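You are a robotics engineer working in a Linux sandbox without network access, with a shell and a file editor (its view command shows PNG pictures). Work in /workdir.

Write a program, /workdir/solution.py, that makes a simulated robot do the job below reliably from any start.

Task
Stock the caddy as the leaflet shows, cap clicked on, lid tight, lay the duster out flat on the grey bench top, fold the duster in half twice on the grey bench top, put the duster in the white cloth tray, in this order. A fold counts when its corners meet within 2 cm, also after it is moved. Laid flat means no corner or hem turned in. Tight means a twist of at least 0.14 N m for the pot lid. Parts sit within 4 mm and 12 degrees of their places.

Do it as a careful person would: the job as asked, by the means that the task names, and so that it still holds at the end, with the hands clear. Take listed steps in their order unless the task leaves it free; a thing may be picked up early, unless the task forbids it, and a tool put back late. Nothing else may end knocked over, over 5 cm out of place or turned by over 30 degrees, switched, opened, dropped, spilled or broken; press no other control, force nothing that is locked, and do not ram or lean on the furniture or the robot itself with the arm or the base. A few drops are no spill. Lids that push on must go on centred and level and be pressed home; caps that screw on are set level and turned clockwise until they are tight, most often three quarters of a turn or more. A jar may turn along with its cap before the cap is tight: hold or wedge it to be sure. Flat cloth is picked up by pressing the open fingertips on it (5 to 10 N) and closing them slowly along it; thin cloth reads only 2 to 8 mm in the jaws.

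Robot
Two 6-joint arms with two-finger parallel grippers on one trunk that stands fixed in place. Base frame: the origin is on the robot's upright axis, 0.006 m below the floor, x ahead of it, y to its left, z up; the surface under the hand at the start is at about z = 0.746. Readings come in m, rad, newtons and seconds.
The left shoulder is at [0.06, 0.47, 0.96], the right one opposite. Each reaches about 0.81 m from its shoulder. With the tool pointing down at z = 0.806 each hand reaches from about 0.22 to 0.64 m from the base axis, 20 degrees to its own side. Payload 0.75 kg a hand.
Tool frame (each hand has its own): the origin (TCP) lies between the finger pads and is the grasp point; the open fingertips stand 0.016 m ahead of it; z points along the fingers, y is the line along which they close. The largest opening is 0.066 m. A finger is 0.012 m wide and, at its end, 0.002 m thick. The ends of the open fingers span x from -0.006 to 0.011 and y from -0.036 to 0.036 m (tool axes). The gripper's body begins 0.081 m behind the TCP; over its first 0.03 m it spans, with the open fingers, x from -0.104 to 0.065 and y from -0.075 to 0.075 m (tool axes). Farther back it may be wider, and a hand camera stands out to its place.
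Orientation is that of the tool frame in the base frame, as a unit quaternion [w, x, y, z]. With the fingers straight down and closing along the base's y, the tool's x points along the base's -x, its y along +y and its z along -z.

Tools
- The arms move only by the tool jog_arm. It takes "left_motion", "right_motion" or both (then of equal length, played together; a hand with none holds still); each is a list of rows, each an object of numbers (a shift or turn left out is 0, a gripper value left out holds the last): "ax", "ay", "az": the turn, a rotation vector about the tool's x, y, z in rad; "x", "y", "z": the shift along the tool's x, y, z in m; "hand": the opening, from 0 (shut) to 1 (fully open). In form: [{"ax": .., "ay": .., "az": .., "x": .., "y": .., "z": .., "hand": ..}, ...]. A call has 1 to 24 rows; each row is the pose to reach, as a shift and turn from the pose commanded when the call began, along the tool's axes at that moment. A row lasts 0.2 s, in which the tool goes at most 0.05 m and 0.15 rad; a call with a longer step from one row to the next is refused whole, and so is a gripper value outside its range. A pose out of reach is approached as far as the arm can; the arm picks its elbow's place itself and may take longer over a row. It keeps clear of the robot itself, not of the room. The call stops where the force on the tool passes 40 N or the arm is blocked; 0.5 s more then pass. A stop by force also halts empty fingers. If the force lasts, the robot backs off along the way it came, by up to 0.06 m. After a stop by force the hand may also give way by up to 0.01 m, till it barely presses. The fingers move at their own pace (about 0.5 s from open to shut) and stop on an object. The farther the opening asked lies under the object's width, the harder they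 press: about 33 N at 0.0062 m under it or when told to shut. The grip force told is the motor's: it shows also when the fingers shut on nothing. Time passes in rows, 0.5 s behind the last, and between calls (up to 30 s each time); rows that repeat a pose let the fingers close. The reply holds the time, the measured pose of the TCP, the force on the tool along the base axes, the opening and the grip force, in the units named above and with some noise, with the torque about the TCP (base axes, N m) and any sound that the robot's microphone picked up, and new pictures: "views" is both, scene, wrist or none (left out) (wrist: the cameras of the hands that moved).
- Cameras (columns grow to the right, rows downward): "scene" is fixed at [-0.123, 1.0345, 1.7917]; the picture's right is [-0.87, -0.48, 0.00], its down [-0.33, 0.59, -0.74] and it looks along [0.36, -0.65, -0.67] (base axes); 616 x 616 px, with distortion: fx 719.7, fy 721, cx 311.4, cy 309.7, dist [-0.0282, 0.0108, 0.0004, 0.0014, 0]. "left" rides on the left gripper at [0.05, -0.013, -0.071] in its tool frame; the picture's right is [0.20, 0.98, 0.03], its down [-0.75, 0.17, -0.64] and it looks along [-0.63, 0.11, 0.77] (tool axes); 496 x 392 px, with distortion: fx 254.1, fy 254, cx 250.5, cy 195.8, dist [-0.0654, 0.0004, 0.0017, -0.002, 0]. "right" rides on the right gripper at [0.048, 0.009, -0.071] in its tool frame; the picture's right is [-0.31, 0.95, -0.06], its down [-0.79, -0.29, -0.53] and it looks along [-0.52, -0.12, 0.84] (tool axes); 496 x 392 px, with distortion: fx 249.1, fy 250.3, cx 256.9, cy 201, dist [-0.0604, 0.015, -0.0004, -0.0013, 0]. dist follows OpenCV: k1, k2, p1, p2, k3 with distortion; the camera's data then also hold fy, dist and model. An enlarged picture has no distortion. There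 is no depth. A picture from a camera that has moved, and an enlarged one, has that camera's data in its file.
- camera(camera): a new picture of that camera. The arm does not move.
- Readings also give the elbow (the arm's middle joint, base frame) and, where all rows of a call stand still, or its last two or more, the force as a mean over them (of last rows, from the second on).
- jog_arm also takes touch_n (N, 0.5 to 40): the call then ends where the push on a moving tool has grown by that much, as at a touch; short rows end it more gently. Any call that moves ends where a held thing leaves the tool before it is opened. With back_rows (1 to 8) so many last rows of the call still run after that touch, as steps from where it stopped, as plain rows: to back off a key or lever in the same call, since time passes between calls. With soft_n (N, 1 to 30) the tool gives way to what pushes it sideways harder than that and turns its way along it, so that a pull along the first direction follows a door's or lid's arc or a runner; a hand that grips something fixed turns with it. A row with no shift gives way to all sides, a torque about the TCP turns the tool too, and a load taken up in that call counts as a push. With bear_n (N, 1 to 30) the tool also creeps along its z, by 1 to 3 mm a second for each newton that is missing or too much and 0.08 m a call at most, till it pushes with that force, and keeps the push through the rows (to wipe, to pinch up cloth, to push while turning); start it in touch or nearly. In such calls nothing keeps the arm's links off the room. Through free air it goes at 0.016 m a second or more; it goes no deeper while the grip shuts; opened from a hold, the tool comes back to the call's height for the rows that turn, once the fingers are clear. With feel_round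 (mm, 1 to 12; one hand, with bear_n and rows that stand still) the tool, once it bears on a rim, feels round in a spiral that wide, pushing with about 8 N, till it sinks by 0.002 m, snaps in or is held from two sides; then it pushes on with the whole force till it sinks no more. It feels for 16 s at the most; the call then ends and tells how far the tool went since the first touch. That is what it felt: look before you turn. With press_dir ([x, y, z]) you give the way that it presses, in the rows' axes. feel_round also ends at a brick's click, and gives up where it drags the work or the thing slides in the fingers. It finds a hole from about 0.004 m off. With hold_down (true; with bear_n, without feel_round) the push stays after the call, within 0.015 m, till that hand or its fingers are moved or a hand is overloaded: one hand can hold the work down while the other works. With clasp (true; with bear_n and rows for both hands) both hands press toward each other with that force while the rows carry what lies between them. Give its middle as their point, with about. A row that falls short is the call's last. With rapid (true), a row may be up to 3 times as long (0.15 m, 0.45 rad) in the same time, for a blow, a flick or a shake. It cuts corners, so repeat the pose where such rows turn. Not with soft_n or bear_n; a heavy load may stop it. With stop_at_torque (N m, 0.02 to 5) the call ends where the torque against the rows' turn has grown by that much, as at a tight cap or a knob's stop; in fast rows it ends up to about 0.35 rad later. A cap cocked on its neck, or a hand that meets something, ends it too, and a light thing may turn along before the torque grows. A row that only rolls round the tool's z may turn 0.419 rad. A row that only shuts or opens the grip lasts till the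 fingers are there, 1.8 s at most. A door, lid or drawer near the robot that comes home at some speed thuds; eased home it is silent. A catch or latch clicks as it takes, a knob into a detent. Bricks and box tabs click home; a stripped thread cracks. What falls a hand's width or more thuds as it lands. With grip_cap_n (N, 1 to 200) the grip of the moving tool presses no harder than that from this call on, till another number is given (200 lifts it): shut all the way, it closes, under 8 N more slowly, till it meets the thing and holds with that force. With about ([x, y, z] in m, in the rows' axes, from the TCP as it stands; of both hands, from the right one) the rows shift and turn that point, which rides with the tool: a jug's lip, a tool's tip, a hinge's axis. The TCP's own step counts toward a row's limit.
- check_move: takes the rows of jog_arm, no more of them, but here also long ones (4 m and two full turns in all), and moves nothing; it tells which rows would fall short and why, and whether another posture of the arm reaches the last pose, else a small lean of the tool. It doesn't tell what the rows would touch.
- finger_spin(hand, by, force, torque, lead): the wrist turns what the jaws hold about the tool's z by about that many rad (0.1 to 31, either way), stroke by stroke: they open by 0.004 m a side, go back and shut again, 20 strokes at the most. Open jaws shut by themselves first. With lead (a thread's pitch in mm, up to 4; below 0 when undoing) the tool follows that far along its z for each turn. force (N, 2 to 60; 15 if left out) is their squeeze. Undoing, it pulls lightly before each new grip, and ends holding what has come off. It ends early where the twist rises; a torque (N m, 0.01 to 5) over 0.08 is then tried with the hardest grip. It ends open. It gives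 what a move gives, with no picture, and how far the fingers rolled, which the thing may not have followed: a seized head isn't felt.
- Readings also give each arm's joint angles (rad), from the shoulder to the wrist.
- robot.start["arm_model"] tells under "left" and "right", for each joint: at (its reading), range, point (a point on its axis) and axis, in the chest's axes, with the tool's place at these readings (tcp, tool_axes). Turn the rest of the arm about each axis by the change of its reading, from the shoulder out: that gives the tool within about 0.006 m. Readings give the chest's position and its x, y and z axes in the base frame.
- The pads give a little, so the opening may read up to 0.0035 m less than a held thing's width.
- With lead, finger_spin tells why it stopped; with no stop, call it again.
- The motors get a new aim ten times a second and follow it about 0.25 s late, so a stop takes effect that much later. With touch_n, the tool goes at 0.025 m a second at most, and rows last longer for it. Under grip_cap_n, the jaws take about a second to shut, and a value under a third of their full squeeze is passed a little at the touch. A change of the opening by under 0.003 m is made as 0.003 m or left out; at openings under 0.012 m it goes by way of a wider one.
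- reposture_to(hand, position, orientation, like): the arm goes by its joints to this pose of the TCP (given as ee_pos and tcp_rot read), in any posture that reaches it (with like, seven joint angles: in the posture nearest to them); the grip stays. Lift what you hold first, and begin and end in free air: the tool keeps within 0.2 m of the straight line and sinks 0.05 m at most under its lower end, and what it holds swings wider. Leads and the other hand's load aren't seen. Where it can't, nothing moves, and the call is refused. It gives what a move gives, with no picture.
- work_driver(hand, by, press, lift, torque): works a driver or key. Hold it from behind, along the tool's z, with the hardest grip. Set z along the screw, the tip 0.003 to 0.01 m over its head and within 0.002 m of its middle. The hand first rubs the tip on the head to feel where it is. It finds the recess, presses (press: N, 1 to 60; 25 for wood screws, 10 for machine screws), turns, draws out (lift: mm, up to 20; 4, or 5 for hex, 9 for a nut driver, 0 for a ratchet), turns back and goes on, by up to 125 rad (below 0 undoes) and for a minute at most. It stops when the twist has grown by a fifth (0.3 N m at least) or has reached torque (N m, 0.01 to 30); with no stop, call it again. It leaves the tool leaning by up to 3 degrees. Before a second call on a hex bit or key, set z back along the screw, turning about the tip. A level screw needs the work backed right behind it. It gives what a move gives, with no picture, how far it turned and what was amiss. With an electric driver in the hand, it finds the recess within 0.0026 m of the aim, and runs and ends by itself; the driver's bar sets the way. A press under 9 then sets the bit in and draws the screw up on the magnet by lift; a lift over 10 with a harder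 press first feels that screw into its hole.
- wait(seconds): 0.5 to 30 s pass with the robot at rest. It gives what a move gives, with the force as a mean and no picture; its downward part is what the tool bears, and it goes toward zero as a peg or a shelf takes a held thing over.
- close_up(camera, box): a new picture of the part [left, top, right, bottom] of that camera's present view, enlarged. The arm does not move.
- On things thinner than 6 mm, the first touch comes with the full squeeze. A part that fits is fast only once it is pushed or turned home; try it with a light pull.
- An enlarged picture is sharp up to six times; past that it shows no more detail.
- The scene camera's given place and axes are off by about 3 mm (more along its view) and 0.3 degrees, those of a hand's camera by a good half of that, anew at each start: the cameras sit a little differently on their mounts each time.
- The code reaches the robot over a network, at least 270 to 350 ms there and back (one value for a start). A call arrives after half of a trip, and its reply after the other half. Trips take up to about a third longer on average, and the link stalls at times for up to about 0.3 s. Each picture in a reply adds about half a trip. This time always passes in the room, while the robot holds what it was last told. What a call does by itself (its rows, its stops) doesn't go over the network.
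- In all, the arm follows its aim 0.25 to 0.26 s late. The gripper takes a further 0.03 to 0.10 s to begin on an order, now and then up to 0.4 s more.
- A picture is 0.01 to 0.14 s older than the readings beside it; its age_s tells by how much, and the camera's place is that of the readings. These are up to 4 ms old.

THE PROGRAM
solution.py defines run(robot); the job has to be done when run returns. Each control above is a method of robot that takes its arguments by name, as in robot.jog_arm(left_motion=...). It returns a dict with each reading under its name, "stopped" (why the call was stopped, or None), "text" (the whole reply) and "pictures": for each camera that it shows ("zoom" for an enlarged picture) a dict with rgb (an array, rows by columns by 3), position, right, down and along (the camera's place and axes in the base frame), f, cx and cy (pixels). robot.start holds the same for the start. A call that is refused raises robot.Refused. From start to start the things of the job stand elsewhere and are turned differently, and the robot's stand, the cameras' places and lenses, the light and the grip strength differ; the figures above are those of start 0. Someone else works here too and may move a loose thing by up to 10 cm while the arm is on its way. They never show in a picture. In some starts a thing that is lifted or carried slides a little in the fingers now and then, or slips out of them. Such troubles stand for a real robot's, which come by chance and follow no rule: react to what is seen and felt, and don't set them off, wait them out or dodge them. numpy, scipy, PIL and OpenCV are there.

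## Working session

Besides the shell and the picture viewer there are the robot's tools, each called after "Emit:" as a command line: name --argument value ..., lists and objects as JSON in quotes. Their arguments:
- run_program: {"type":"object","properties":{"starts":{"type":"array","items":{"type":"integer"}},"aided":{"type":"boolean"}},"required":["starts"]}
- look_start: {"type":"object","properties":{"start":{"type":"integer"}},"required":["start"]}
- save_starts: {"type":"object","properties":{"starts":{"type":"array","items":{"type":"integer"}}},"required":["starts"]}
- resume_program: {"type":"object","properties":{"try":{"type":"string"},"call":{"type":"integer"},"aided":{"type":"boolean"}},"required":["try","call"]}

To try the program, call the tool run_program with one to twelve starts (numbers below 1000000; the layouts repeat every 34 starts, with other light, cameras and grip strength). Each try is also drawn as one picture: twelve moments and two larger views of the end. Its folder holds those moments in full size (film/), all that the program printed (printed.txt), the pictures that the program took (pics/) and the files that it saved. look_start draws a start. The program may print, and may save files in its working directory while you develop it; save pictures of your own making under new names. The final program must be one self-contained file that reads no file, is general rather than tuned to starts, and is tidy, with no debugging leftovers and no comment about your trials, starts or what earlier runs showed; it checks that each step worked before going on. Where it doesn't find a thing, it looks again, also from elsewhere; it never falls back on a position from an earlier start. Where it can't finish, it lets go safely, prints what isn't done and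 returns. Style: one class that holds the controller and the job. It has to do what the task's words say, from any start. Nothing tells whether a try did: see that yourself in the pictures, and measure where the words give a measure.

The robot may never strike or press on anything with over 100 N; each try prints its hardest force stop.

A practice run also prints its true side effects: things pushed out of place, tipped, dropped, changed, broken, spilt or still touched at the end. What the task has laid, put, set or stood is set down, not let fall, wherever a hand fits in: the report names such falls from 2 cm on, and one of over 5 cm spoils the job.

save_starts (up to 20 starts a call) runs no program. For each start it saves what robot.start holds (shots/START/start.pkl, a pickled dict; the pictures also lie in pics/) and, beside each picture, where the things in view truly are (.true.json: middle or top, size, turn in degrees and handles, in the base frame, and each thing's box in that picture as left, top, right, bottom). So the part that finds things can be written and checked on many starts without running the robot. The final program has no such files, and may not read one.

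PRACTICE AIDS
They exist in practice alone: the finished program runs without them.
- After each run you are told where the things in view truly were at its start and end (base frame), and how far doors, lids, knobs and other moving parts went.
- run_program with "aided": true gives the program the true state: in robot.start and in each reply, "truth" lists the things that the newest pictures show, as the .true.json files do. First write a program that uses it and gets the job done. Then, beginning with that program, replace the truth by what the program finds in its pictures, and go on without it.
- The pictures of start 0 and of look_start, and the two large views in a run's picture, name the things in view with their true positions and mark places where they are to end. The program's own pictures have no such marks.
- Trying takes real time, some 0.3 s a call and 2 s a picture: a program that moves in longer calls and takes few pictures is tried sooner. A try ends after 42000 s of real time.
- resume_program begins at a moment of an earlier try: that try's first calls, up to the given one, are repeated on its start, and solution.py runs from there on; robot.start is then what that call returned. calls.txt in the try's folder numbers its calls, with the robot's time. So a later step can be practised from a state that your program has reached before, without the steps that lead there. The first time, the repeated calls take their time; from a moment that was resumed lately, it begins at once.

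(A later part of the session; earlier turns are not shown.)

```bash
cd /workdir && sed -n 1,380p src/70_cloth.py
```

```text
    # ------------------------------------------------------------ room for the duster

    def towing(self, name, shift):
        """How to tow the caddy by the can or the pot's lid: (tool pose, opening) or None."""
        hand, here, skip = self.stocker, self.place["caddy"], (name, SEATS[name][0])
        holds = [self.best_hold(hand, (name, grip_of(TOW_AT[name], lean)), skip) for lean in LEANS]
        self.move_caddy(shifted(here, shift))
        options = [(ease + later - 0.5 * np.arccos(-tool[2, 2]), tool, width) for ease, tool, width in filter(None, holds)
                   for later in [self.ease(hand, shifted(tool, shift), width, skip)] if later is not None
                   and np.abs(self.posture(hand, tool) - self.posture(hand, shifted(tool, shift))).max() < 1.3]
        self.move_caddy(here)
        return max(options, key=lambda option: option[0])[1:] if options else None

    def tow_caddy(self, name, shift, tool, width):
        hand, before = self.stocker, self.seat(name)[:3, 3]
        self.travel(hand, self.posture(hand, shifted(tool, 0.085 * UP)), width)
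        self.track_caddy(self.look(hand, self.caddy_corners()))
        tool = shifted(tool, self.seat(name)[:3, 3] - before)
        self.approach(hand, tool, (0.01, 0.0))
        self.close_on(hand, name, self.seat(name))
        self.held[hand] = None
        self.lost["caddy"] = self.place["caddy"][:3, 3]
        self.slide(hand, shifted(tool, shift), 0.01, touching=True)
        self.note('towed', name, shift, (self.tool(hand) - shifted(tool, shift))[:3, 3] * 1000, self.force(hand))  #D
        self.move_caddy(shifted(self.place["caddy"], shift))
        self.slide(hand, self.tool(hand), touching=True)
        self.set_jaws(hand, width)
        self.slide(hand, shifted(self.tool(hand), 0.09 * UP))
        self.refind_caddy()
        del self.lost["caddy"]
        self.note('   now', self.place["caddy"][:3, 3], [(n, self.true(n)['centre'][2], self.true(n)['tilt'], self.true(n)['yaw']) for n in ('can', 'oil', 'cap', 'lid', 'pot', 'caddy') if self.true(n)])  #D

    def clear_site(self):
        """Choose where the duster is to lie flat, and draw the caddy aside if it is in the way."""
        ring = np.vstack([even_ring(box_corners(part * DUSTER_SIZE)[:4], 0.0447) for part in (1.0, 0.4)])
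        sites = np.array([pose(about_z(yaw), spot) for yaw in np.arange(-3, 4) * 0.1
                          for spot in level_grid(np.array([0.44, -0.02, self.level]), 0.15, 0.015).reshape(-1, 3)])
        rims = ring @ sites[:, :3, :3].transpose(0, 2, 1) + sites[:, None, :3, 3]

        def room(name, frame, enough):
            gaps = distance_to(name, frame, rims.reshape(-1, 3) + 0.003 * UP).reshape(len(sites), -1)
            return -np.maximum(enough - gaps.min(1), 0) ** 2

        reach = np.max([length(flat(sites[:, :3, 3] + sites[:, :3, :3] @ [0.11, -0.145 * SENSE[hand], 0] - SHOULDER[hand]))
                        for hand in HANDS], 0)
        merit = (sum(room(name, self.place[name], 0.07) for name in ("tray", "rest", "leaflet") if name in self.place)
                 - np.maximum(0.06 - self.bench_margin(rims).min(1), 0) ** 2 - 0.5 * np.maximum(reach - 0.58, 0) ** 2)
        caddy, options = self.place["caddy"], []
        for name, far, way in [("can", 0.0, 0.0), *itertools.product(TOW_AT, np.arange(0.04, 0.33, 0.04), np.arange(-3, 4) * 0.15)]:
            hole = np.r_[HOLES[SEATS[name][0]][:2], 0]
            shift = far * np.sign(hole[0]) * heading(bearing(caddy[:, 0]) + way)
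            ends = [shifted(caddy, shift) @ hinge(about_z(swerve), hole) for swerve in (0.0, way - hole[1] / hole[0])]
            edge = np.vstack([even_ring(self.caddy_corners(end)[:4], 0.02) for end in ends])
            if not far or (self.bench_margin(edge).min() > 0.02 and all(
                    distance_to(name, self.place[name], edge).min() > 0.025 for name in ("leaflet", "tray", "rest") if name in self.place)):
                total = merit + 0.6 * room("caddy", shifted(caddy, shift), 0.12)
                options.append((total.max() - 0.0006 * (far > 0) - 0.003 * far - 0.0008 * abs(way), name, shift, sites[total.argmax()]))
        for score, name, shift, self.site in sorted(options, key=lambda option: -option[0]):
            self.note('site', score * 1e3, shift, self.site[:3, 3], bearing(self.site[:, 0]))  #D
            if not shift.any():
                break
            towing = self.towing(name, shift)
            if towing:
                return self.tow_caddy(name, shift, *towing)

    # ------------------------------------------------------------ handling cloth

    def cloth_chart(self, views, grid):
        """For places on the bench: 1 where the duster shows, -1 where a view shows bare ground, else 0."""
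        cloth, bare = 0.0, 0.0
        for view in views:
            share, (_, saturation, value) = tint(view, "cloth").copy(), cv2.split(view["hsv"])
            for name in {"rest", "oil", "rod", "brush"} & set(self.place):
                hull = cv2.convexHull(project(view, self.extent(name, margin=0.004)).clip(-9999, 9999).astype(np.int32))
                cv2.fillConvexPoly(share, hull * (np.abs(hull).max() < 9999), 0)
            pixels, printed = project(view, grid), self.on_leaflet(view, grid.reshape(-1, 3)).reshape(grid.shape[:-1])
            cloth = np.maximum(cloth, sample(share, pixels) * ~printed)
            bare = np.maximum(bare, sample(cv2.erode(ramp(value, 0.64, 0.76) * ramp(saturation, 0.28, 0.18), np.ones((3, 3))), pixels))
        return cloth * (1 - bare) - bare

    def see_duster(self):
        """The duster's rim on the bench, as both hands' cameras see it from above."""
        for half in (0.3, 0.45, 0.45, 0.3):
            centre, goals = flat(self.place["duster"][:3, 3]) + self.level * UP, {}
            for hand in HANDS:
                aside = centre - 0.1 * SENSE[hand] * EY
                q = self.outlook(hand, aside, 0.4, SENSE[hand] * np.pi / 2 - bearing(aside - SHOULDER[hand]))
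                goals[hand] = self.resting_posture(hand) if q is None else q
            self.go(goals)
            views, grid = [self.look(hand) for hand in HANDS], level_grid(centre, half, 0.0015)
            rim = rim_of(np.maximum(self.cloth_chart(views, grid + 0.002 * UP), 0), grid)
            if rim is not None:
                self.place["duster"] = pose(self.place["duster"][:3, :3], (rim.min(0) + rim.max(0)) / 2)
                if length(self.place["duster"][:3, 3] - centre) < 0.08:
                    self.cloth_note(views, rim)  #D
                    return rim
        raise RuntimeError("the duster was not found")

    def tips(self, hand):
        """The pose of the fingertips."""
        return self.tool(hand) @ pose(np.eye(3), TIPS)

    def next_posture(self, hand, tips, last):
        """The posture a step from the last that has the fingertips at a pose, turned from it as little as the joints allow."""
        def misfit(q):
            return six_of(inverse(tips) @ self.tool(hand, q) @ pose(np.eye(3), TIPS)) * np.repeat([1.0, 100.0], 3)

        q, last = self.posture(hand, tips @ pose(np.eye(3), -TIPS)), np.clip(last, *SWEEP_RANGE)
        low, high = np.clip([last - 0.3, last + 0.3], *SWEEP_RANGE)
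        return q if ((low < q) & (q < high)).all() else least_squares(misfit, last, bounds=(low, high), ftol=1e-4).x

    def sweep(self, stops, step=0.02, widths=None, touching=True):
        """Move the fingertips of one or both hands, in step, through some poses."""
        stops = [{hand: self.tips(hand) for hand in stops[0]}, *stops]
        moves = np.array([[six_of(inverse(a[hand]) @ b[hand]) for hand in a] for a, b in zip(stops, stops[1:])])
        rows = np.r_[0, np.cumsum(np.maximum(length(moves[..., :3]) / 0.12, length(moves[..., 3:]) / step).max(1) + 1e-6)]
        paths = {hand: [] for hand in stops[0]}
        for part, hand in itertools.product(np.interp(self.eased(rows[-1]) * rows[-1], rows, range(len(rows))), paths):
            index = min(int(part), len(moves) - 1)
            frame = between(stops[index][hand], stops[index + 1][hand], part - index)
            paths[hand].append(self.next_posture(hand, frame, [self.q[hand], *paths[hand]][-1]))
        self.follow(paths, widths, touching)

    def stances(self, hand, spot, ways, moves=()):
        """Poses of fingertips that stand level round a spot, close along one of some ways and can make some moves.

        Gives (merit, the pose and those that it moves to), the best first.
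        """
        options = []
        for way, flip, lean in itertools.product(np.atleast_2d(ways), (-1, 1), np.arange(-6, 7) * 0.14):
            path = [move @ pose(pointing_down(bearing(way) + flip * np.pi / 2, lean), spot) for move in (np.eye(4), *moves)]
            tools = [tips @ pose(np.eye(3), -TIPS) for tips in path]
            eases = list(itertools.takewhile(lambda ease: ease is not None, (self.ease(hand, tool, 0.05, ()) for tool in tools)))
            if len(eases) == len(tools) and np.abs(np.diff([self.posture(hand, tool) for tool in tools], axis=0)).max(initial=0) < 2.6:
                options.append((np.mean(eases) - 0.6 * abs(lean) - 0.3 * SENSE[hand] * path[0][1, 0], path))
        return sorted(options, key=lambda option: -option[0])

    def hand_gap(self, stances):
        """How near the hands and forearms come to each other at these poses of the fingertips."""
        tools = {hand: tips @ pose(np.eye(3), -TIPS) for hand, tips in stances.items()}
        points = hand_points(0.03)[hand_points(0.03)[:, 2] < -0.05]
        left, right = (np.vstack([carry(tool, points), self.arm_spine(hand, self.posture(hand, tool))[7:14, :3]])
                       for hand, tool in tools.items())
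        girth = np.r_[np.zeros(len(points)), np.full(7, 0.05)]
        return (length(left[:, None] - right) - girth[:, None] - girth).min()

    def pair_up(self, options):
        """The best stances of both hands that keep them apart: (merit, poses) or None."""
        for pair in sorted(itertools.product(*options.values()), key=lambda pair: -pair[0][0] - pair[1][0])[:400]:
            stops = [dict(zip(options, stop)) for stop in zip(pair[0][1], pair[1][1])]
            if all(self.hand_gap(stop) > 0.025 for stop in stops):
                return pair[0][0] + pair[1][0], stops[0]
        return None

    def press(self, rows, widths, force):
        """Take the fingertips through rows of stances and openings while they bear on the bench."""
        aims = {}
        for hand in rows[0]:
            path = []
            for stances in rows:
                path.append(self.next_posture(hand, stances[hand], [self.q[hand], *path][-1]))
            aims[hand] = self.lead(hand, path) + [self.strain(hand, q, force * ramp(i, -1, 1)) for i, q in enumerate(path)]
        self.play(aims, dict.fromkeys(aims, widths))

    def stroke(self, stances, widths, force, outward=None):
        """Move the fingertips along the cloth: both alike, or the outward one while the other stays."""
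        self.press([self.raised(stances, 0.0, outward, width / 2) for width in widths], widths, force)

    def holds_cloth(self, hand):
        return 0.0008 < self.width(hand) < 0.02

    def check_hold(self, hands):
        if not all(map(self.holds_cloth, hands)):
            raise RuntimeError("the duster slipped out of the fingers")

    @staticmethod
    def raised(stances, height, moves=None, part=1.0):
        return {hand: shifted(tips, height * UP + part * (moves or {}).get(hand, 0.0)) for hand, tips in stances.items()}

    def hover_over(self, stances, width, beside=False):
        """Go to some poses of the fingertips; a hand that goes alone sends the other away, unless it is to work beside it."""
        goals = {hand: self.posture(hand, self.within_reach(hand, tips[:3, :3], tips[:3, 3])) for hand, tips in stances.items()}
        if len(goals) == 1 and not beside:
            return self.travel(*goals.popitem(), width)
        self.follow({hand: self.route(hand, q) for hand, q in goals.items()}, dict.fromkeys(goals, width))

    def take_aim(self, stances, rim):
        """Come over some stances and correct them by how each hand's own camera sees the duster's rim."""
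        self.hover_over(self.raised(stances, 0.03, {hand: tips[:3, 2] for hand, tips in stances.items()}, -0.1), OPENING)
        edges, aimed = [(rim[::2] + 0.002 * UP, unit(np.roll(rim, -3, 0) - np.roll(rim, 3, 0))[::2], "cloth")], {}
        for hand, tips in stances.items():
            view = self.look(hand)
            frame = fit_pose([view], lambda eye: edges, np.eye(4), [0, 0, 0, 0.004, 0.004, 0], (0.016, 0.012, 0.008))[0]
            grid = level_grid(tips[:3, 3], 0.012, 0.003)
            self.note('aim', hand, frame[:2, 3] * 1000, sample(tint(view, "cloth"), project(view, grid)).mean()); self.draw(view, lambda eye: edges, frame, 'aim')  #D
            if sample(tint(view, "cloth"), project(view, grid)).mean() < 0.3:
                raise RuntimeError("the duster is not where it was")
            aimed[hand] = frame @ tips
        return aimed

    def touch_down(self, stances, width, height=0.016):
        self.sweep([self.raised(stances, height)], 0.025, dict.fromkeys(stances, width), False)
        self.sweep([self.raised(stances, 0.002)], 0.008)

    def gather(self, stances, width, force, outward=None):
        """Shut the fingertips along the cloth: from both sides, or from outward to a finger that stays."""
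        widths = np.r_[width, np.linspace(width, 0, 8)]
        self.stroke(stances, widths, force, outward)
        if max(map(self.width, stances)) > 0.012:
            self.press([stances] * 2, 0.0, force)
        self.press([self.raised(stances, 0.004)] * 2, 0.0, 0.0)
        for hand in stances: self.note('pinch', hand, width, force, self.width(hand), self.force(hand), (self.tips(hand) - stances[hand])[:3, 3] * 1000, stances[hand][:2, 3] * 1000, 'lean', np.arccos(-stances[hand][2, 2]))  #D

    def pinch(self, stances, width, force, outward):
        """Take hold of flat cloth; a hand that stays empty tries again, wider and harder."""
        empty = stances
        for more, tilt in ((0.0, 0.0), (2.0, 0.035), (4.0, -0.07)):
            empty = {hand: tips @ pose(turn(tilt * EX), 0) for hand, tips in empty.items()}
            self.touch_down(self.raised(empty, 0.0, outward, width / 2), width)
            self.gather(empty, width, force + more, outward)
            empty = {hand: tips for hand, tips in empty.items() if not self.holds_cloth(hand)}
            if not empty:
                break
            self.stroke(empty, np.linspace(0, width, 5), 2.0, outward)
            width = min(width + 0.006, OPENING)
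        self.check_hold(stances)

    def rub(self, stances, frame, goal, width, force):
        """Draw and turn the fingertips, and the cloth under them, along the bench as a frame goes to a goal."""
        step = six_of(inverse(frame) @ goal)
        parts = np.r_[0, 0, self.eased(max(length(step[3:]) / 0.014, length(step[:3]) / 0.09))]
        self.touch_down(stances, width)
        self.press([{hand: between(frame, goal, part) @ inverse(frame) @ tips for hand, tips in stances.items()}
                    for part in parts], width, force)
        self.sweep([self.raised({hand: self.tips(hand) for hand in stances}, 0.07)], touching=False)

    # ------------------------------------------------------------ spreading

    def site_corner(self, hand, side, inset=0.0):
        """A corner of the site: side is -1 for the near edge and 1 for the far one."""
        return carry(self.site, (DUSTER_SIZE / 2 - inset) * [side, -SENSE[hand], 0])

    def draw_corner(self, rim, jobs):
        """Of some jobs, each a point of the rim and a goal, do the longest: slide that corner of the duster there."""
        options = []
        for (index, goal), hand in itertools.product(jobs, HANDS):
            inward = unit(rim[index - 15] + rim[(index + 15) % len(rim)] - 2 * rim[index])
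            spot = rim[index] + 0.014 * inward
            options += [(merit + 10 * length(goal - spot) - 0.5 * abs(path[0][:3, 1] @ inward), hand, path[0], goal - spot)
                        for merit, path in self.stances(hand, spot, ANY_WAY, [pose(np.eye(3), part * (goal - spot)) for part in (0.5, 1.0)])]
        if not options:
            raise RuntimeError("the duster is out of reach")
        _, hand, tips, move = max(options, key=lambda option: option[0])
        self.note('PULL', hand, tips[:2, 3], move[:2])  #D
        self.take_aim({hand: tips}, rim)
        self.place["duster"] = shifted(self.place["duster"], move / 2)
        self.rub({hand: tips}, tips, shifted(tips, move), 0.012, 3.0)
        self.pulls += 1

    def pull_out(self, rim):
        """Draw an end of a heap's near side toward its corner of the site, and farther if the heap has not opened."""
        inset = 0.035 - 0.02 * np.clip(self.pulls - 1, 0, 2) * EY
        self.draw_corner(rim, [((rim @ self.site[:3, :3] @ [-1.0, -0.6 * SENSE[hand], 0]).argmax(), self.site_corner(hand, -1, inset))
                               for hand in HANDS])

    def smooth(self, rim, goal):
        """Hold the duster down with one hand, and stroke it out toward a place with the other."""
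        way = unit(goal - rim.mean(0))
        line = goal - np.outer(np.arange(0, 0.28, 0.004), way)
        line = line[ring_depth(rim, line) > 0.012]
        start, pin, options = line[10], line[-1], []
        for hand in HANDS:
            pair = self.pair_up({hand: self.stances(hand, start, ANY_WAY, [pose(np.eye(3), goal - start)]),
                                 OTHER[hand]: self.stances(OTHER[hand], pin, ANY_WAY, [np.eye(4)])})
            options += [(*pair, hand)] if pair else []
        if not options:
            raise RuntimeError("the duster is out of reach")
        _, stances, hand = max(options, key=lambda option: option[0])
        self.note('SMOOTH', hand, start[:2], goal[:2], pin[:2])  #D
        self.hover_over(self.raised(stances, 0.08), 0.012)
        self.touch_down(stances, 0.012)
        pin = {OTHER[hand]: stances.pop(OTHER[hand])}
        self.press([pin] * 3, 0.012, 7.0)
        self.rub(stances, stances[hand], shifted(stances[hand], goal - start), 0.012, 2.5)
        self.sweep([self.raised(pin, 0.07)], touching=False)

    @staticmethod
    def corner_hold(hand, tips, outward, way, hanging, twist=0.0):
        """The orientation of a hand that has pinched a corner along its diagonal, as the duster lies (0) or hangs (1).

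        The hem leads along a way.  A twist above zero tightens the hem, one below zero the duster's side.
        """
        aside = -SENSE[hand] * np.sign(way[0]) * np.cross(UP, way)
        diagonal = unit((1 - twist) * way + (1 + twist) * aside)
        return (turn((hanging * np.pi / 2 + max(twist, 0.0)) * np.cross(way, UP))
                @ turn(hanging * np.pi / 2 * np.cross(UP, diagonal)) @ swing(outward, diagonal) @ tips[:3, :3])

    def hems(self, rim, widths):
        """Pairs of corners that may end a hem of one of some widths, the likeliest first.

        A heap is best taken by its near side.  Of a duster that has been spread, a hem at
        the side is preferred, since hanging opens what is at the bottom.
        """
        options, spread = [], ramp(ring_area(rim) / DUSTER_SIZE[:2].prod(), 0.62, 0.8) if not self.hangs else 1.0
        for first, second in itertools.permutations(rim_corners(rim), 2):
            apart, inward = length(second[0] - first[0]), unit(np.cross(UP, second[0] - first[0]))
            ahead, aside, _ = inward @ self.site[:3, :3]
            beyond = -((rim - first[0]) @ inward).min()
            bent = length(np.linspace(first[0], second[0], 20)[:, None] - rim).min(1).mean()
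            as_hem = (first[3] + second[3] + 1.5 * np.exp(-((apart + 0.005 - widths) / 0.022) ** 2).max() - 60 * bent
                      + 0.3 * ahead + 0.8 * aside ** 2 * (len(widths) > 1) + self.random.normal(0, 0.15))
            score = spread * as_hem + (1 - spread) * (2 * ahead + 1.5 * ramp(apart, 0.22, 0.27) - 1) - 25 * beyond
            if widths.min() - 0.045 < apart < 0.37 and beyond < 0.06 and score > 0.9 - 0.2 * self.pulls:
                options.append((score, first, second))
                self.note('hem', score, first[0][:2], first[3], second[0][:2], second[3])  #D
        return [option[1:] for option in sorted(options, key=lambda option: -option[0])]

    def hem_grips(self, rim, first, second):
        """How to take a hem by its corners: stances, the ways to the tips and the side of the site for it; or None."""
        inward, options, outward = unit(np.cross(UP, second[0] - first[0])), {}, {}
        side = 1 if inward @ self.site[:3, 0] < -0.5 else -1
        for hand, (tip, hem, flank, square) in zip(HANDS[::-side], [(first[0], first[2], first[1], first[3]), second]):
            if square < 0.4:
                hem, flank = unit(first[0] + second[0] - 2 * tip), inward
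            spots = tip + 0.02 * hem + 0.016 * flank + np.outer(np.arange(0, 0.02, 0.002), hem + flank)
            outward[hand] = -unit(hem + flank)
            spot = spots[np.minimum(ring_depth(rim, spots), 0.012).argmax()] - 0.027 * outward[hand]
            goal = carry(self.site, [0.11 * side, -SENSE[hand] * (length(first[0] - second[0]) / 2 - 0.03), 0])
            options[hand] = self.stances(hand, spot, outward[hand], [pose(np.eye(3), 0.027 * outward[hand])] + [
                shifted(hinge(self.corner_hold(hand, np.eye(4), outward[hand], side * self.site[:3, 0], hanging), spot),
                        goal - spot + hanging * 0.2 * (UP - side * self.site[:3, 0])) for hanging in (1, 0)])
        pair = self.pair_up(options)
        self.note('grips', side, first[0][:2], second[0][:2], [len(s) for s in options.values()], bool(pair))  #D
        return pair and (pair[1], outward, side)

    def reach_hem(self, rim, widths):
        """How to take the best hem; or None, after a pull that brings one into reach or into sight."""
        for corners in self.hems(rim, widths)[:3]:
            grips = self.hem_grips(rim, *corners)
            if grips:
                return grips
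            near, far = sorted((corner[0] for corner in corners), key=lambda tip: tip[0])
            if far[0] - near[0] > 0.15 and self.pulls < 2:
                return self.draw_corner(rim, [(length(rim - near).argmin(), near + 0.075 * unit((rim.mean(0) - near) * EY))])
        return self.pull_out(rim)

    def span(self):
        return length(self.tips("left")[:3, 3] - self.tips("right")[:3, 3])

    def hem_poses(self, line, span, back, height, hanging, twist=0.0):
        """The poses of fingertips that hold a hem so far back from a frame's y axis, where it is to lie, and so high."""
        poses, (stances, outward, side) = {}, self.hem
        for hand in HANDS:
            spot = carry(line, [-side * (HEM_INSET + back), -SENSE[hand] * span / 2, height])
            for part in np.linspace(hanging, 0, 8):
                poses[hand] = pose(self.corner_hold(hand, stances[hand], outward[hand], side * line[:3, 0], part, twist), spot)
                q = self.posture(hand, self.within_reach(hand, poses[hand][:3, :3], spot))
                if (self.clearance(hand, q, 0.0, ("duster", "bench")) > 0.012
                        and carry(self.tool(hand, q), hand_points(0.0))[:, 2].min() > self.level + min(0.015, height - 0.01)):
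                    break
            if part < hanging: self.note('   less hanging', hand, back, height, hanging, part)  #D
        return poses

    def hem_line(self, depth=DUSTER_SIZE[0]):
        """Where on the site the held hem is to lie when so much cloth hangs from it."""
        return self.site @ pose(np.eye(3), ((depth - DUSTER_SIZE[0]) / 4 + self.hem[2] * (depth / 2 - 0.012) - 0.012) * EX)

    def hang(self, rim, stances, outward, side):
        """Lift the duster by two corners and stretch the hem between them; gives the span of the hands."""
        self.hem = stances, outward, side
        self.pinch(self.take_aim(stances, rim), 0.036, 4.5, {hand: 1.5 * way for hand, way in outward.items()})
        self.snap('pinched', self.place["duster"][:3, 3], (0.3, 0.36, 0.02))  #D
        span, reached, line = np.clip(self.span() - 0.015, 0.18, 0.27), 0.0, self.hem_line()
        self.place["duster"] = self.site
        lifted, aloft = self.raised(stances, 0.08), self.hem_poses(line, span, 0.16, 0.36, 1, -0.15)
        midway = {hand: pose(between(lifted[hand], aloft[hand], 0.6)[:3, :3], (lifted[hand] + aloft[hand])[:3, 3] / 2) for hand in HANDS}
        apart = (midway["right"] - midway["left"])[:3, 3]
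        self.sweep([lifted, self.raised(midway, 0.06, {hand: SENSE[hand] * unit(apart) for hand in HANDS}, (span - length(apart)) / 2),
                    aloft], 0.025)
```

```bash
cd /workdir && sed -n 381,740p src/70_cloth.py
```

```text
        while span < 0.31 and self.span() > reached + 0.008:
            self.check_hold(HANDS)
            span, reached = min(span + 0.015, 0.31), self.span()
            self.sweep([self.hem_poses(line, span, 0.16, 0.36, 1, -0.15)])
            self.note('   span', span, self.span(), self.force('left'), self.force('right'))  #D
        self.snap('hanging', self.site[:3, 3], (0.2, 0.4, 0.38))  #D
        self.check_hold(HANDS)
        return self.span()

    def lay_hem(self, line, span, stops, beyond=0.0):
        """Bring the held hem by way of some stops down to a line, stroke its corners out and brush on so far beyond them."""
        stops = [*stops, (0.004, 0.025, 0.35, 0.15), (0.0, 0.004, 0)]
        self.sweep([self.hem_poses(line, span, *stop) for stop in stops], 0.016)
        self.snap('down', line[:3, 3], (0.3, span + 0.1, 0.02))  #D
        ends, side = self.hem_poses(line, span, 0.0, 0.0, 0), self.hem[2]
        ways = {hand: unit(side * line[:3, 0] - SENSE[hand] * line[:3, 1]) for hand in HANDS}
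        self.stroke(ends, np.r_[0, np.linspace(0, 0.042, 7), 0.042], 3.0, ways)
        if beyond:
            self.sweep([self.raised(ends, 0.005, ways, 0.021), self.raised(ends, 0.005, ways, beyond)], 0.012, dict.fromkeys(HANDS, 0.02))
        self.sweep([self.raised(ends, 0.07, ways, max(beyond, 0.021))], touching=False)

    def trail(self, holds):
        """Lay down what some hands still hold of the hanging duster, drawing it toward the site's near corners."""
        self.sweep([{hand: pose(swing(tips[:3, 2], -UP) @ tips[:3, :3], self.site_corner(hand, side, 0.085) + way) for hand, tips in holds.items()}
                    for side, way in ((1, 0.25 * UP), (-1, 0.015 * UP - 0.04 * EX))], 0.025)

    def spread(self, rim, over):
        """Hang the duster by a hem and draw it over the site, if need be the other way up; a heap with no hem is pulled wider."""
        grips = self.reach_hem(rim, DUSTER_SIZE[int(over):2])
        if not grips:
            return
        over = over or (not self.hangs and V.get('over', False))  #D
        self.folds, self.hangs, self.pulls, self.smoothed = 0, self.hangs + 1, 0, []
        span = self.hang(rim, *grips)
        depth = DUSTER_SIZE[int(span < 0.26)]
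        self.turned_over = over = grips[2] > 0 if span < 0.26 else over and abs(sum(grips[1].values())[0]) > 1.0
        if over:
            self.hem = grips[0], {hand: -way for hand, way in grips[1].items()}, -grips[2]
        self.note('LAY', depth, over)  #D
        self.lay_hem(self.hem_line(depth), span, [
            (depth + 0.035, depth + 0.01, 1, -0.15), (depth - 0.015, depth - 0.047, 1, -0.15), (0.17, 0.16, 1),
            (0.09, 0.08, 0.85, 0.18), (0.025, 0.055, 0.6, 0.18)], 0.05 * over)

    def flatten(self, rim):
        """Take the next step toward a flat duster: stroke out a flaw that has not been tried yet, or spread it anew."""
        nearly = ring_area(rim) > (0.8 if self.turned_over else 0.93) * DUSTER_SIZE[:2].prod()
        if nearly and len(self.smoothed) < 4:
            box = rim_box(rim)
            outline = carry(self.frame_of(rim, box[2] - box[1]), even_ring(box_corners(DUSTER_SIZE)[:4]))
            flaw = outline[ring_depth(rim, outline).argmin()]
            if all(length(flaw - tried) > 0.06 for tried in self.smoothed):
                self.smoothed.append(flaw)
                return self.smooth(rim, flaw)
        self.spread(rim, nearly and self.hangs > 1 and not self.turned_over)

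    # ------------------------------------------------------------ folding

    @staticmethod
    def lies_square(rim, folds):
        """Whether a rim is that of the duster with so many folds, with no corner or side dented."""
        box, (least, most, dent) = rim_box(rim), FOLDED[folds]
        sides = length(np.roll(box, -1, 0) - box).reshape(2, 2)
        return ((least < sides) & (sides < most)).all() and length(even_ring(box)[:, None] - rim).min(1).max() < dent

    @staticmethod
    def frame_of(rim, way):
        """The middle of an oblong rim, with x along the sides that are nearest to a way."""
        box = rim_box(rim)
        sides = np.roll(box, -1, 0) - box
        along = max(unit(sides - np.roll(sides, 2, 0)), key=lambda side: side @ way)
        return pose(about_z(bearing(along)), box.mean(0))

    def track(self, line, side, width, doubt, cameras):
        """Where the end of the duster that lies along a frame's y axis has got to; None if its corners are not as they should be."""
        views, found = [], []
        for camera in cameras:
            views.append(self.look(camera, carry(line, box_corners((0.24, width + 0.14, 0))) if camera == "scene" else None))
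        for end in (1, -1):
            def pattern(x, y):
                out, far = np.maximum(side * x, end * y), np.maximum(np.abs(x), np.abs(y))
                return -np.clip(out / 0.001, -1, 1) * (np.abs(out) < 0.009) * (far < 0.045)

            grid = level_grid(carry(line, [0, end * width / 2, 0.002]), doubt + 0.05, 0.001)
            allowed = length(grid - grid.mean((0, 1))) < doubt
            found.append(match_pattern(self.cloth_chart(views, grid), grid, pattern, 0.05,
                                       bearing(line[:, 0]) + np.arange(-3, 4) * 0.07, allowed)[0])
        left, right = (frame[:3, 3] - 0.002 * UP for _, frame in found)
        self.note('cloth track', [round(float(f[0]), 2) for f in found], left[:2] * 1000, right[:2] * 1000, length(left - right), self.own())  #D
        if min(score for score, _ in found) < 0.7 or abs(length(left - right) - width) > 0.016:
            return None
        return pose(about_z(bearing(left - right) - np.pi / 2), (left + right) / 2)

    def fold_lengthwise(self, rim):
        """Hang the duster by a long hem, lay the other half down the other way up, and the held half back over it."""
        grips = self.reach_hem(rim, DUSTER_SIZE[1:2])
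        if not grips:
            return
        span, side = self.hang(rim, *grips), grips[2]
        for _ in range(3):
            self.sweep([self.hem_poses(self.hem_line(), span, *stop, 1, -0.15) for stop in [(0.1, 0.25), (-0.02, 0.27)]], 0.025)
            self.sweep([self.hem_poses(self.hem_line(), span, *stop, 1, -0.12) for stop in [(0.025, 0.225), (0.12, 0.16), (0.22, 0.09)]], 0.016)
            self.check_hold(HANDS)
            guess = self.hem_line() @ pose(np.eye(3), -0.055 * side * EX)
            line = self.track(guess, side, DUSTER_SIZE[1], 0.06, ("scene", *HANDS))
            if line is not None:
                break
        else:
            line = guess
        for stops in ([(0.16, 0.11, 1), (0.1, 0.1, 0.7), (0.06, 0.08, 0.4, 0.1)], [(0.025, 0.055, 0.4, 0.18)]):
            self.sweep([self.hem_poses(line, span, *stop) for stop in stops], 0.016)
            found = self.track(line, side, DUSTER_SIZE[1], 0.04, ("scene", *HANDS))
            line = line if found is None else found
        self.lay_hem(line @ pose(np.eye(3), 0.01 * side * EX), span, [])
        self.place["duster"], self.folds = line @ pose(about_z(-side * np.pi / 2), -side * DUSTER_SIZE[0] / 4 * EX), 1

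    @staticmethod
    def side_holds(corners, angle, out=0.0, height=0.0):
        """The poses of fingertips that hold a strip from the side, near its corners, as its end turns over by an angle."""
        holds, half = {}, DUSTER_SIZE[1] / 2
        rise = 0.002 + height + 0.004 * angle + 0.125 * np.sin(angle) + 0.033 * np.sin(angle) ** 4
        for hand, corner in corners.items():
            inward, upward = SENSE[hand] * EY, SENSE[hand] * UP
            along = unit(inward - 0.25 * EX)
            rotation = (about_y(min(angle, 0.9 * np.pi)) @ turn(0.77 * np.cos(angle) * np.cross(UP, inward))
                        @ np.column_stack([np.cross(upward, along), upward, along]))
            holds[hand] = corner @ pose(rotation, (half - (half - 0.023) * np.cos(angle)) * EX
                                        + (SIDE_DEPTH[hand] - out) * inward + rise * UP)
        return holds

    def arch_stance(self, corner):
        """How the right hand stands over a strip's end, beside its left corner and leaning away from it; or None."""
        for _, (tips,) in self.stances("right", carry(corner, [0.028, -0.027, 0]), corner[:3, 0]):
            if carry(inverse(corner) @ tips, hand_points(0.02) - TIPS)[:, 1].max() < -0.013:
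                return tips
        return None

    def folding_place(self):
        """Where on the site the once folded duster leaves both hands most room to turn its end over."""
        size, options = np.array([DUSTER_SIZE[1], DUSTER_SIZE[0] / 2, 0]), []
        for x, y, yaw in itertools.product(np.arange(0.42, 0.52, 0.015), np.arange(-4, 5) * 0.025, np.arange(-2, 3) * 0.15):
            frame = pose(about_z(yaw), [x, y, self.level])
            corners = {hand: frame @ pose(np.eye(3), size * [-0.5, -0.5 * SENSE[hand], 0]) for hand in HANDS}
            postures = [(hand, self.posture(hand, tips @ pose(np.eye(3), -TIPS))) for angle in np.linspace(0, np.pi, 7)
                        for hand, tips in self.side_holds(corners, angle, *np.cos(angle) ** 8 * np.array([0.035, 0.005])).items()]
            rim = carry(frame, even_ring(box_corners(size)[:4], 0.034))
            room = min(self.bench_margin(rim).min(), *(distance_to(name, place, rim).min() for name, place in self.place.items()
                                                       if name != "duster"))
            spare = min(joint_room(q) for _, q in postures)
            if room > 0.006 and spare > -0.05:
                gap = min(self.clearance(hand, q, 0.03, ("duster", "bench")) for hand, q in postures)
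                options.append((20 * min(gap, 0.03) + 5 * min(room, 0.025) + 2 * min(spare, 0.1)
                                - length(frame[:3, 3] - self.site[:3, 3]) - 0.2 * abs(yaw), gap, frame, corners["left"]))
        for _, gap, frame, corner in sorted(options, key=lambda option: -option[0]):
            if gap > 0.004 and self.arch_stance(corner) is not None:
                self.note('folding place', gap, frame[:2, 3], bearing(frame[:, 0]))  #D
                return frame
        raise RuntimeError("there is no room for the second fold")

    def swivel(self, rim, frame, goal):
        """Slide and turn the folded duster with both hands, so that a frame on it comes as far toward a goal as they allow."""
        for part, apart in itertools.product((1.0, 0.6, 0.3), (0.11, 0.09)):
            end = pose(between(frame, goal, part)[:3, :3], goal[:3, 3])
            moves, way = [between(frame, end, half) @ inverse(frame) for half in (0.5, 1.0)], np.sign(frame[1, 0] + goal[1, 0]) * EX
            pair = self.pair_up({hand: self.stances(hand, carry(frame, -apart * SENSE[hand] * way), ANY_WAY, moves) for hand in HANDS})
            if pair:
                self.note('SWIVEL', part, apart)  #D
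                self.take_aim(pair[1], rim)
                self.place["duster"] = end
                return self.rub(pair[1], frame, end, 0.03, 3.0)
        raise RuntimeError("the duster is out of reach")

    def take_sides(self, corners):
        """Take a strip's end from both sides: the open side through an arch that the other hand pushes up."""
        def opened(hand, out, ahead, height=0.0):
            tips = self.side_holds({hand: corners[hand]}, 0.0, out, height)[hand]
            return {hand: shifted(tips, ahead * corners[hand][:3, 0] + widths[0] / 2 * upper[hand])}

        holds, widths = self.side_holds(corners, 0.0), np.r_[np.linspace(0.027, 0, 6), 0]
        upper = {hand: SENSE[hand] * tips[:3, 1] for hand, tips in holds.items()}
        stance = self.arch_stance(corners["left"])
        if stance is None:
            raise RuntimeError("the duster's corners are out of reach")
        along, left = corners["left"][:3, :2].T
        arch = {"right": pose(turn(-0.04 * left) @ stance[:3, :3], stance[:3, 3] + 0.002 * UP)}
        self.hover_over(self.raised(arch, 0.05), OPENING, True)
        self.touch_down(self.raised(arch, 0.002), OPENING)
        self.stroke(arch, np.r_[OPENING, OPENING, np.linspace(OPENING, 0.037, 5), 0.037], 3.0)
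        ahead = (self.tips("right") - holds["left"])[:3, 3] @ along
        self.sweep([opened("left", 0.038, ahead, 0.008)], 0.015, {"left": widths[0]}, False)
        self.sweep([opened("left", 0.03, ahead), opened("left", 0.012, ahead)], 0.006)
        self.peek('left', ahead)  #D
        self.stroke(arch, np.linspace(0.037, OPENING, 4), 1.0)
        self.sweep([self.raised(arch, height, {"right": left}, -far) for height, far in ((0.03, 0.025), (0.06, 0.12))], touching=False)
        self.peek('left')  #D
        self.sweep([opened("left", 0.006, 0.035), opened("left", 0.0, 0.0)], 0.007)
        self.peek('left')  #D
        self.stroke({"left": holds["left"]}, widths, 0.0, upper)
        self.peek('left')  #D
        self.check_hold(["left"])
        self.hover_over(opened("right", 0.04, 0.05, 0.02), widths[0], True)
        for deeper in (0.0, 0.006, 0.012):
            self.sweep([opened("right", 0.03, 0.025, 0.005), opened("right", 0.02, 0.05), opened("right", -deeper, 0.0)],
                       0.008, {"right": widths[0]})
            self.stroke(self.side_holds({"right": corners["right"]}, 0.0, -deeper), widths, 0.0, upper)
            self.peek('right', deeper)  #D
            if self.holds_cloth("right"):
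                break
        self.check_hold(HANDS)

    def fold_across(self, rim):
        """Turn the once folded duster to lie end on, its open side to the left, and then its near end over onto the far one."""
        frame, goal = self.frame_of(rim, self.place["duster"][:3, 0]), self.folding_place()
        if np.abs(six_of(inverse(goal) @ frame) / [1, 1, 0.12, 0.02, 0.02, 1]).max() > 1:
            return self.swivel(rim, frame, goal)
        self.mark('turned')  #D
        box = rim_box(rim)
        corners = {hand: pose(frame[:3, :3], box[(box @ frame[:3, :3] @ [1, SENSE[hand], 0]).argmin()]) for hand in HANDS}
        holds, angles = self.side_holds(corners, 0.0), np.linspace(0, np.pi, 13)
        corners = {hand: tips @ inverse(holds[hand]) @ corners[hand] for hand, tips in self.take_aim(holds, rim).items()}
        self.take_sides(corners)
        self.sweep([self.side_holds(corners, angle) for angle in angles[1:7]], 0.014)
        if not all(map(self.holds_cloth, HANDS)):
            self.sweep([self.side_holds(corners, angle, 0.0, 0.004) for angle in angles[5::-1]], 0.014)
            return self.sweep([self.side_holds(corners, 0.0, 0.05, 0.04)], 0.012, dict.fromkeys(HANDS, 0.02))
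        end = frame @ pose(np.eye(3), np.abs(carry(inverse(frame), box)[:, 0]).mean() * EX)
        found = self.track(end, 1, DUSTER_SIZE[0] / 2, 0.04, ("scene", *HANDS))
        move = (shifted(end, -0.01 * end[:3, 0]) if found is None else found) @ pose(np.eye(3), [-0.002, 0.001, 0]) @ inverse(end)
        corners = {hand: move @ corner for hand, corner in corners.items()}
        self.place["duster"], self.folds = move @ frame @ pose(about_z(np.pi), DUSTER_SIZE[1] / 4 * EX), 2
        self.sweep([self.side_holds(corners, angle, 0.0, 0.014 * np.cos(angle) ** 4) for angle in angles[7:]], 0.014)
        for hand, height in (("right", 0.014), ("left", 0.004)):
            self.peek(hand)  #D
            stops = [self.side_holds({hand: corners[hand]}, np.pi, out, height + 0.8 * out) for out in (0.0, 0.03, 0.07)]
            self.sweep(stops[:1], 0.008)
            self.stroke(stops[0], np.array([0.0, 0.014, 0.02, 0.02]), 0.0, {hand: -SENSE[hand] * stops[0][hand][:3, 1]})
            self.sweep(stops[1:], 0.012, touching=False)

    def fold_duster(self):
        """Lay the duster out flat and fold it twice; each look at it tells what is to be done next."""
        for _ in range(30):
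            rim = self.see_duster()
            self.mark('seen')  #D
            if self.folds == 2 and self.lies_square(rim, 2):
                return
            if self.folds and self.lies_square(rim, 1):
                self.fold_across(rim)
            elif self.lies_square(rim, 0):
                self.fold_lengthwise(rim)
            else:
                self.flatten(rim)
        raise RuntimeError("the duster is not folded")

    # ------------------------------------------------------------ putting away

    def find_tray(self):
        """Take the tray's place and turn from above."""
        if "tray" not in self.place:
            self.locate("tray")
        guess = self.place["tray"]
        hand, outline = self.nearer_hand(guess[:3, 3]), outline_of("tray")
        views = [self.look("scene", self.extent("tray", margin=0.1))]
        if self.hover(hand, guess[:3, 3], 0.42):
            views.append(self.look(hand))
        centres = level_grid(guess[:3, 3], 0.11, 0.008).reshape(-1, 3)
        guesses = [frame @ pose(about_z(yaw), 0) for view in views for yaw in (0, np.pi / 2)
                   for _, frame in likely_poses(view, outline, centres, np.arange(0, np.pi, 0.08), 0.006)[:1]]
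        score, frame = max((polish(views, outline, guess, [0, 0, 0.05, 0.008, 0.008, 0], 0 * UP) for guess in guesses),
                           key=lambda entry: entry[0])
        self.note('tray', score, self.miss('tray', frame), np.degrees(bearing(frame[:, 0])))  #D
        for view in views: self.draw(view, outline, frame, 'tray')  #D
        self.place["tray"] = frame

    def shove(self, rim, hand, goal):
        """Slide and turn the folded duster with one hand, as far toward a pose as the arm allows."""
        frame = self.frame_of(rim, self.place["duster"][:3, 0])
        step = six_of(inverse(frame) @ goal)
        for part in (1.0, 0.6, 0.3, 0.0):
            goal = frame @ nudge(step * [0, 0, part, 1, 1, 0])
            moves = [between(frame, goal, part) @ inverse(frame) for part in (0.5, 1.0)]
            for _, path in self.stances(hand, frame[:3, 3], ANY_WAY, moves):
                stances = {hand: path[0]}
                self.take_aim(stances, rim)
                self.place["duster"] = goal
                return self.rub(stances, frame, goal, 0.06, 3.0)
        raise RuntimeError("the duster is out of reach")

    def towpath(self, nose, via):
        """The poses of the folded duster's nose as it is towed by way of a place into the middle of the tray."""
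        middle = self.place["tray"][:3, 3]
        way = unit(middle - via)
        for _ in range(3):
            stops = np.array([nose[:3, 3], carry(nose, 0.04 * EX), via, middle + 0.07 * way])
            gone = np.r_[0, np.cumsum(length(np.diff(stops, axis=0)))]
            spots = np.transpose([np.interp(np.linspace(0, gone[-1], 40), gone, column) for column in stops.T])
            poses = [nose]
            for spot in spots[1:]:
                way = unit(spot - carry(poses[-1], -0.09 * EX))
                poses.append(pose(about_z(bearing(way)), spot))
        return poses

    def tow_duster(self, rim, hand):
        """Take the folded duster by its last crease and draw it over the rim into the tray."""
        tray, frame = self.place["tray"], self.frame_of(rim, self.place["duster"][:3, 0])
        nose = frame @ pose(np.eye(3), (DUSTER_SIZE[1] / 4 - 0.036) * EX)
        vias = tray[:3, 3] + np.vstack([far * heading(np.arange(48) * np.pi / 24) for far in (0.06, 0.1, 0.15, 0.2)])
        paths = [self.towpath(nose, via) for via in vias
                 if length(flat(via - SHOULDER[hand])) < 0.72 and unit(tray[:3, 3] - via) @ unit(via - nose[:3, 3]) > -0.2]
        heights = 0.008 + 0.04 * ramp(np.arange(40), -1, 4) * ramp(np.arange(40), 39, 34)
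        for path in sorted(paths, key=lambda path: abs(path[-1][:3, 0] @ tray[:3, 1]) + 30 * length(path[20][:3, 3] - path[19][:3, 3])):
            moves = [shifted(stop, height * UP) @ inverse(nose) for stop, height in zip(path, heights)]
            options = self.stances(hand, nose[:3, 3], nose[:3, 0], [shifted(move, 0.005 * UP) for move in moves[3::4]])
            if options:
                break
        else:
            raise RuntimeError("the tray is out of reach")
        self.note('tow', path[-1][:3, 0] @ tray[:3, 1], [p[:2, 3] for p in path[::13]], 'lean', np.arccos(-options[0][1][0][2, 2]))  #D
        tips = shifted(self.take_aim({hand: options[0][1][0]}, rim)[hand], 0.005 * UP)
        self.pinch({hand: pose(turn(0.1 * nose[:3, 1]) @ tips[:3, :3], tips[:3, 3])}, 0.056, 3.0, {hand: 0.5 * nose[:3, 0]})
        self.snap('gripped', frame[:3, 3], (0.3, 0.2, 0.04))  #D
        self.place["duster"] = pose(path[-1][:3, :3], tray[:3, 3])
        self.sweep([{hand: move @ tips} for move in moves], 0.016)
        self.play({hand: [self.aim[hand]] * 3}, {hand: 0.04})
        self.sweep([self.raised({hand: self.tips(hand)}, 0.08)], touching=False)

    def see_in_tray(self, hand):
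        """The duster's rim as a hand's camera sees it from above, if its middle is in the tray."""
        middle = self.place["tray"][:3, 3] + TRAY_FLOOR * UP
        if not self.hover(hand, middle, 0.36):
            raise RuntimeError("the tray is out of reach")
        view, grid = self.look(hand), level_grid(middle + 0.008 * UP, 0.24, 0.0015)
        self.place["tray"] = polish([view], outline_of("tray"), self.place["tray"], [0, 0, 0.03, 0.004, 0.004, 0], 0 * UP)[1]
        rim = rim_of(np.maximum(self.cloth_chart([view], grid), 0), grid - 0.008 * UP)
        if rim is not None: self.cloth_note([view], rim)  #D
        return rim if rim is not None and length(rim.mean(0) - middle) < 0.08 else None

    def put_away(self):
        """Turn the folded duster's last crease toward the tray, tow it in and slide it clear of the walls."""
        self.find_tray()
        hand, tray = self.nearer_hand(self.place["tray"][:3, 3]), self.place["tray"]
        start = carry(self.site, [-0.01, -0.06 * SENSE[hand], 0])
        entry = min(carry(tray, [0.12 * EX, -0.12 * EX]), key=lambda end: length(end - start))
        start = pose(about_z(bearing(entry - start)), start)
        for _ in range(8):
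            rim = self.see_in_tray(hand) if length(self.place["duster"][:3, 3] - tray[:3, 3]) < 0.1 else None
            if rim is not None:
                tray = self.place["tray"]
                self.note('in tray', outside_box(*carry(inverse(tray), rim).T[:2], TRAY_SIZE).max())  #D
                if outside_box(*carry(inverse(tray), rim).T[:2], TRAY_SIZE).max() < -0.006:
                    return
                self.shove(rim, hand, tray @ pose(about_z(np.pi * (tray[:3, 0] @ self.place["duster"][:3, 0] < 0)), 0))
                continue
            rim = self.see_duster()
            miss = six_of(inverse(start) @ self.frame_of(rim, self.place["duster"][:3, 0]))
            if abs(miss[2]) < 0.3 and length(miss[3:]) < 0.04:
                self.tow_duster(rim, hand)
            else:
                self.shove(rim, hand, start)
        raise RuntimeError("the duster is not in the tray")
```

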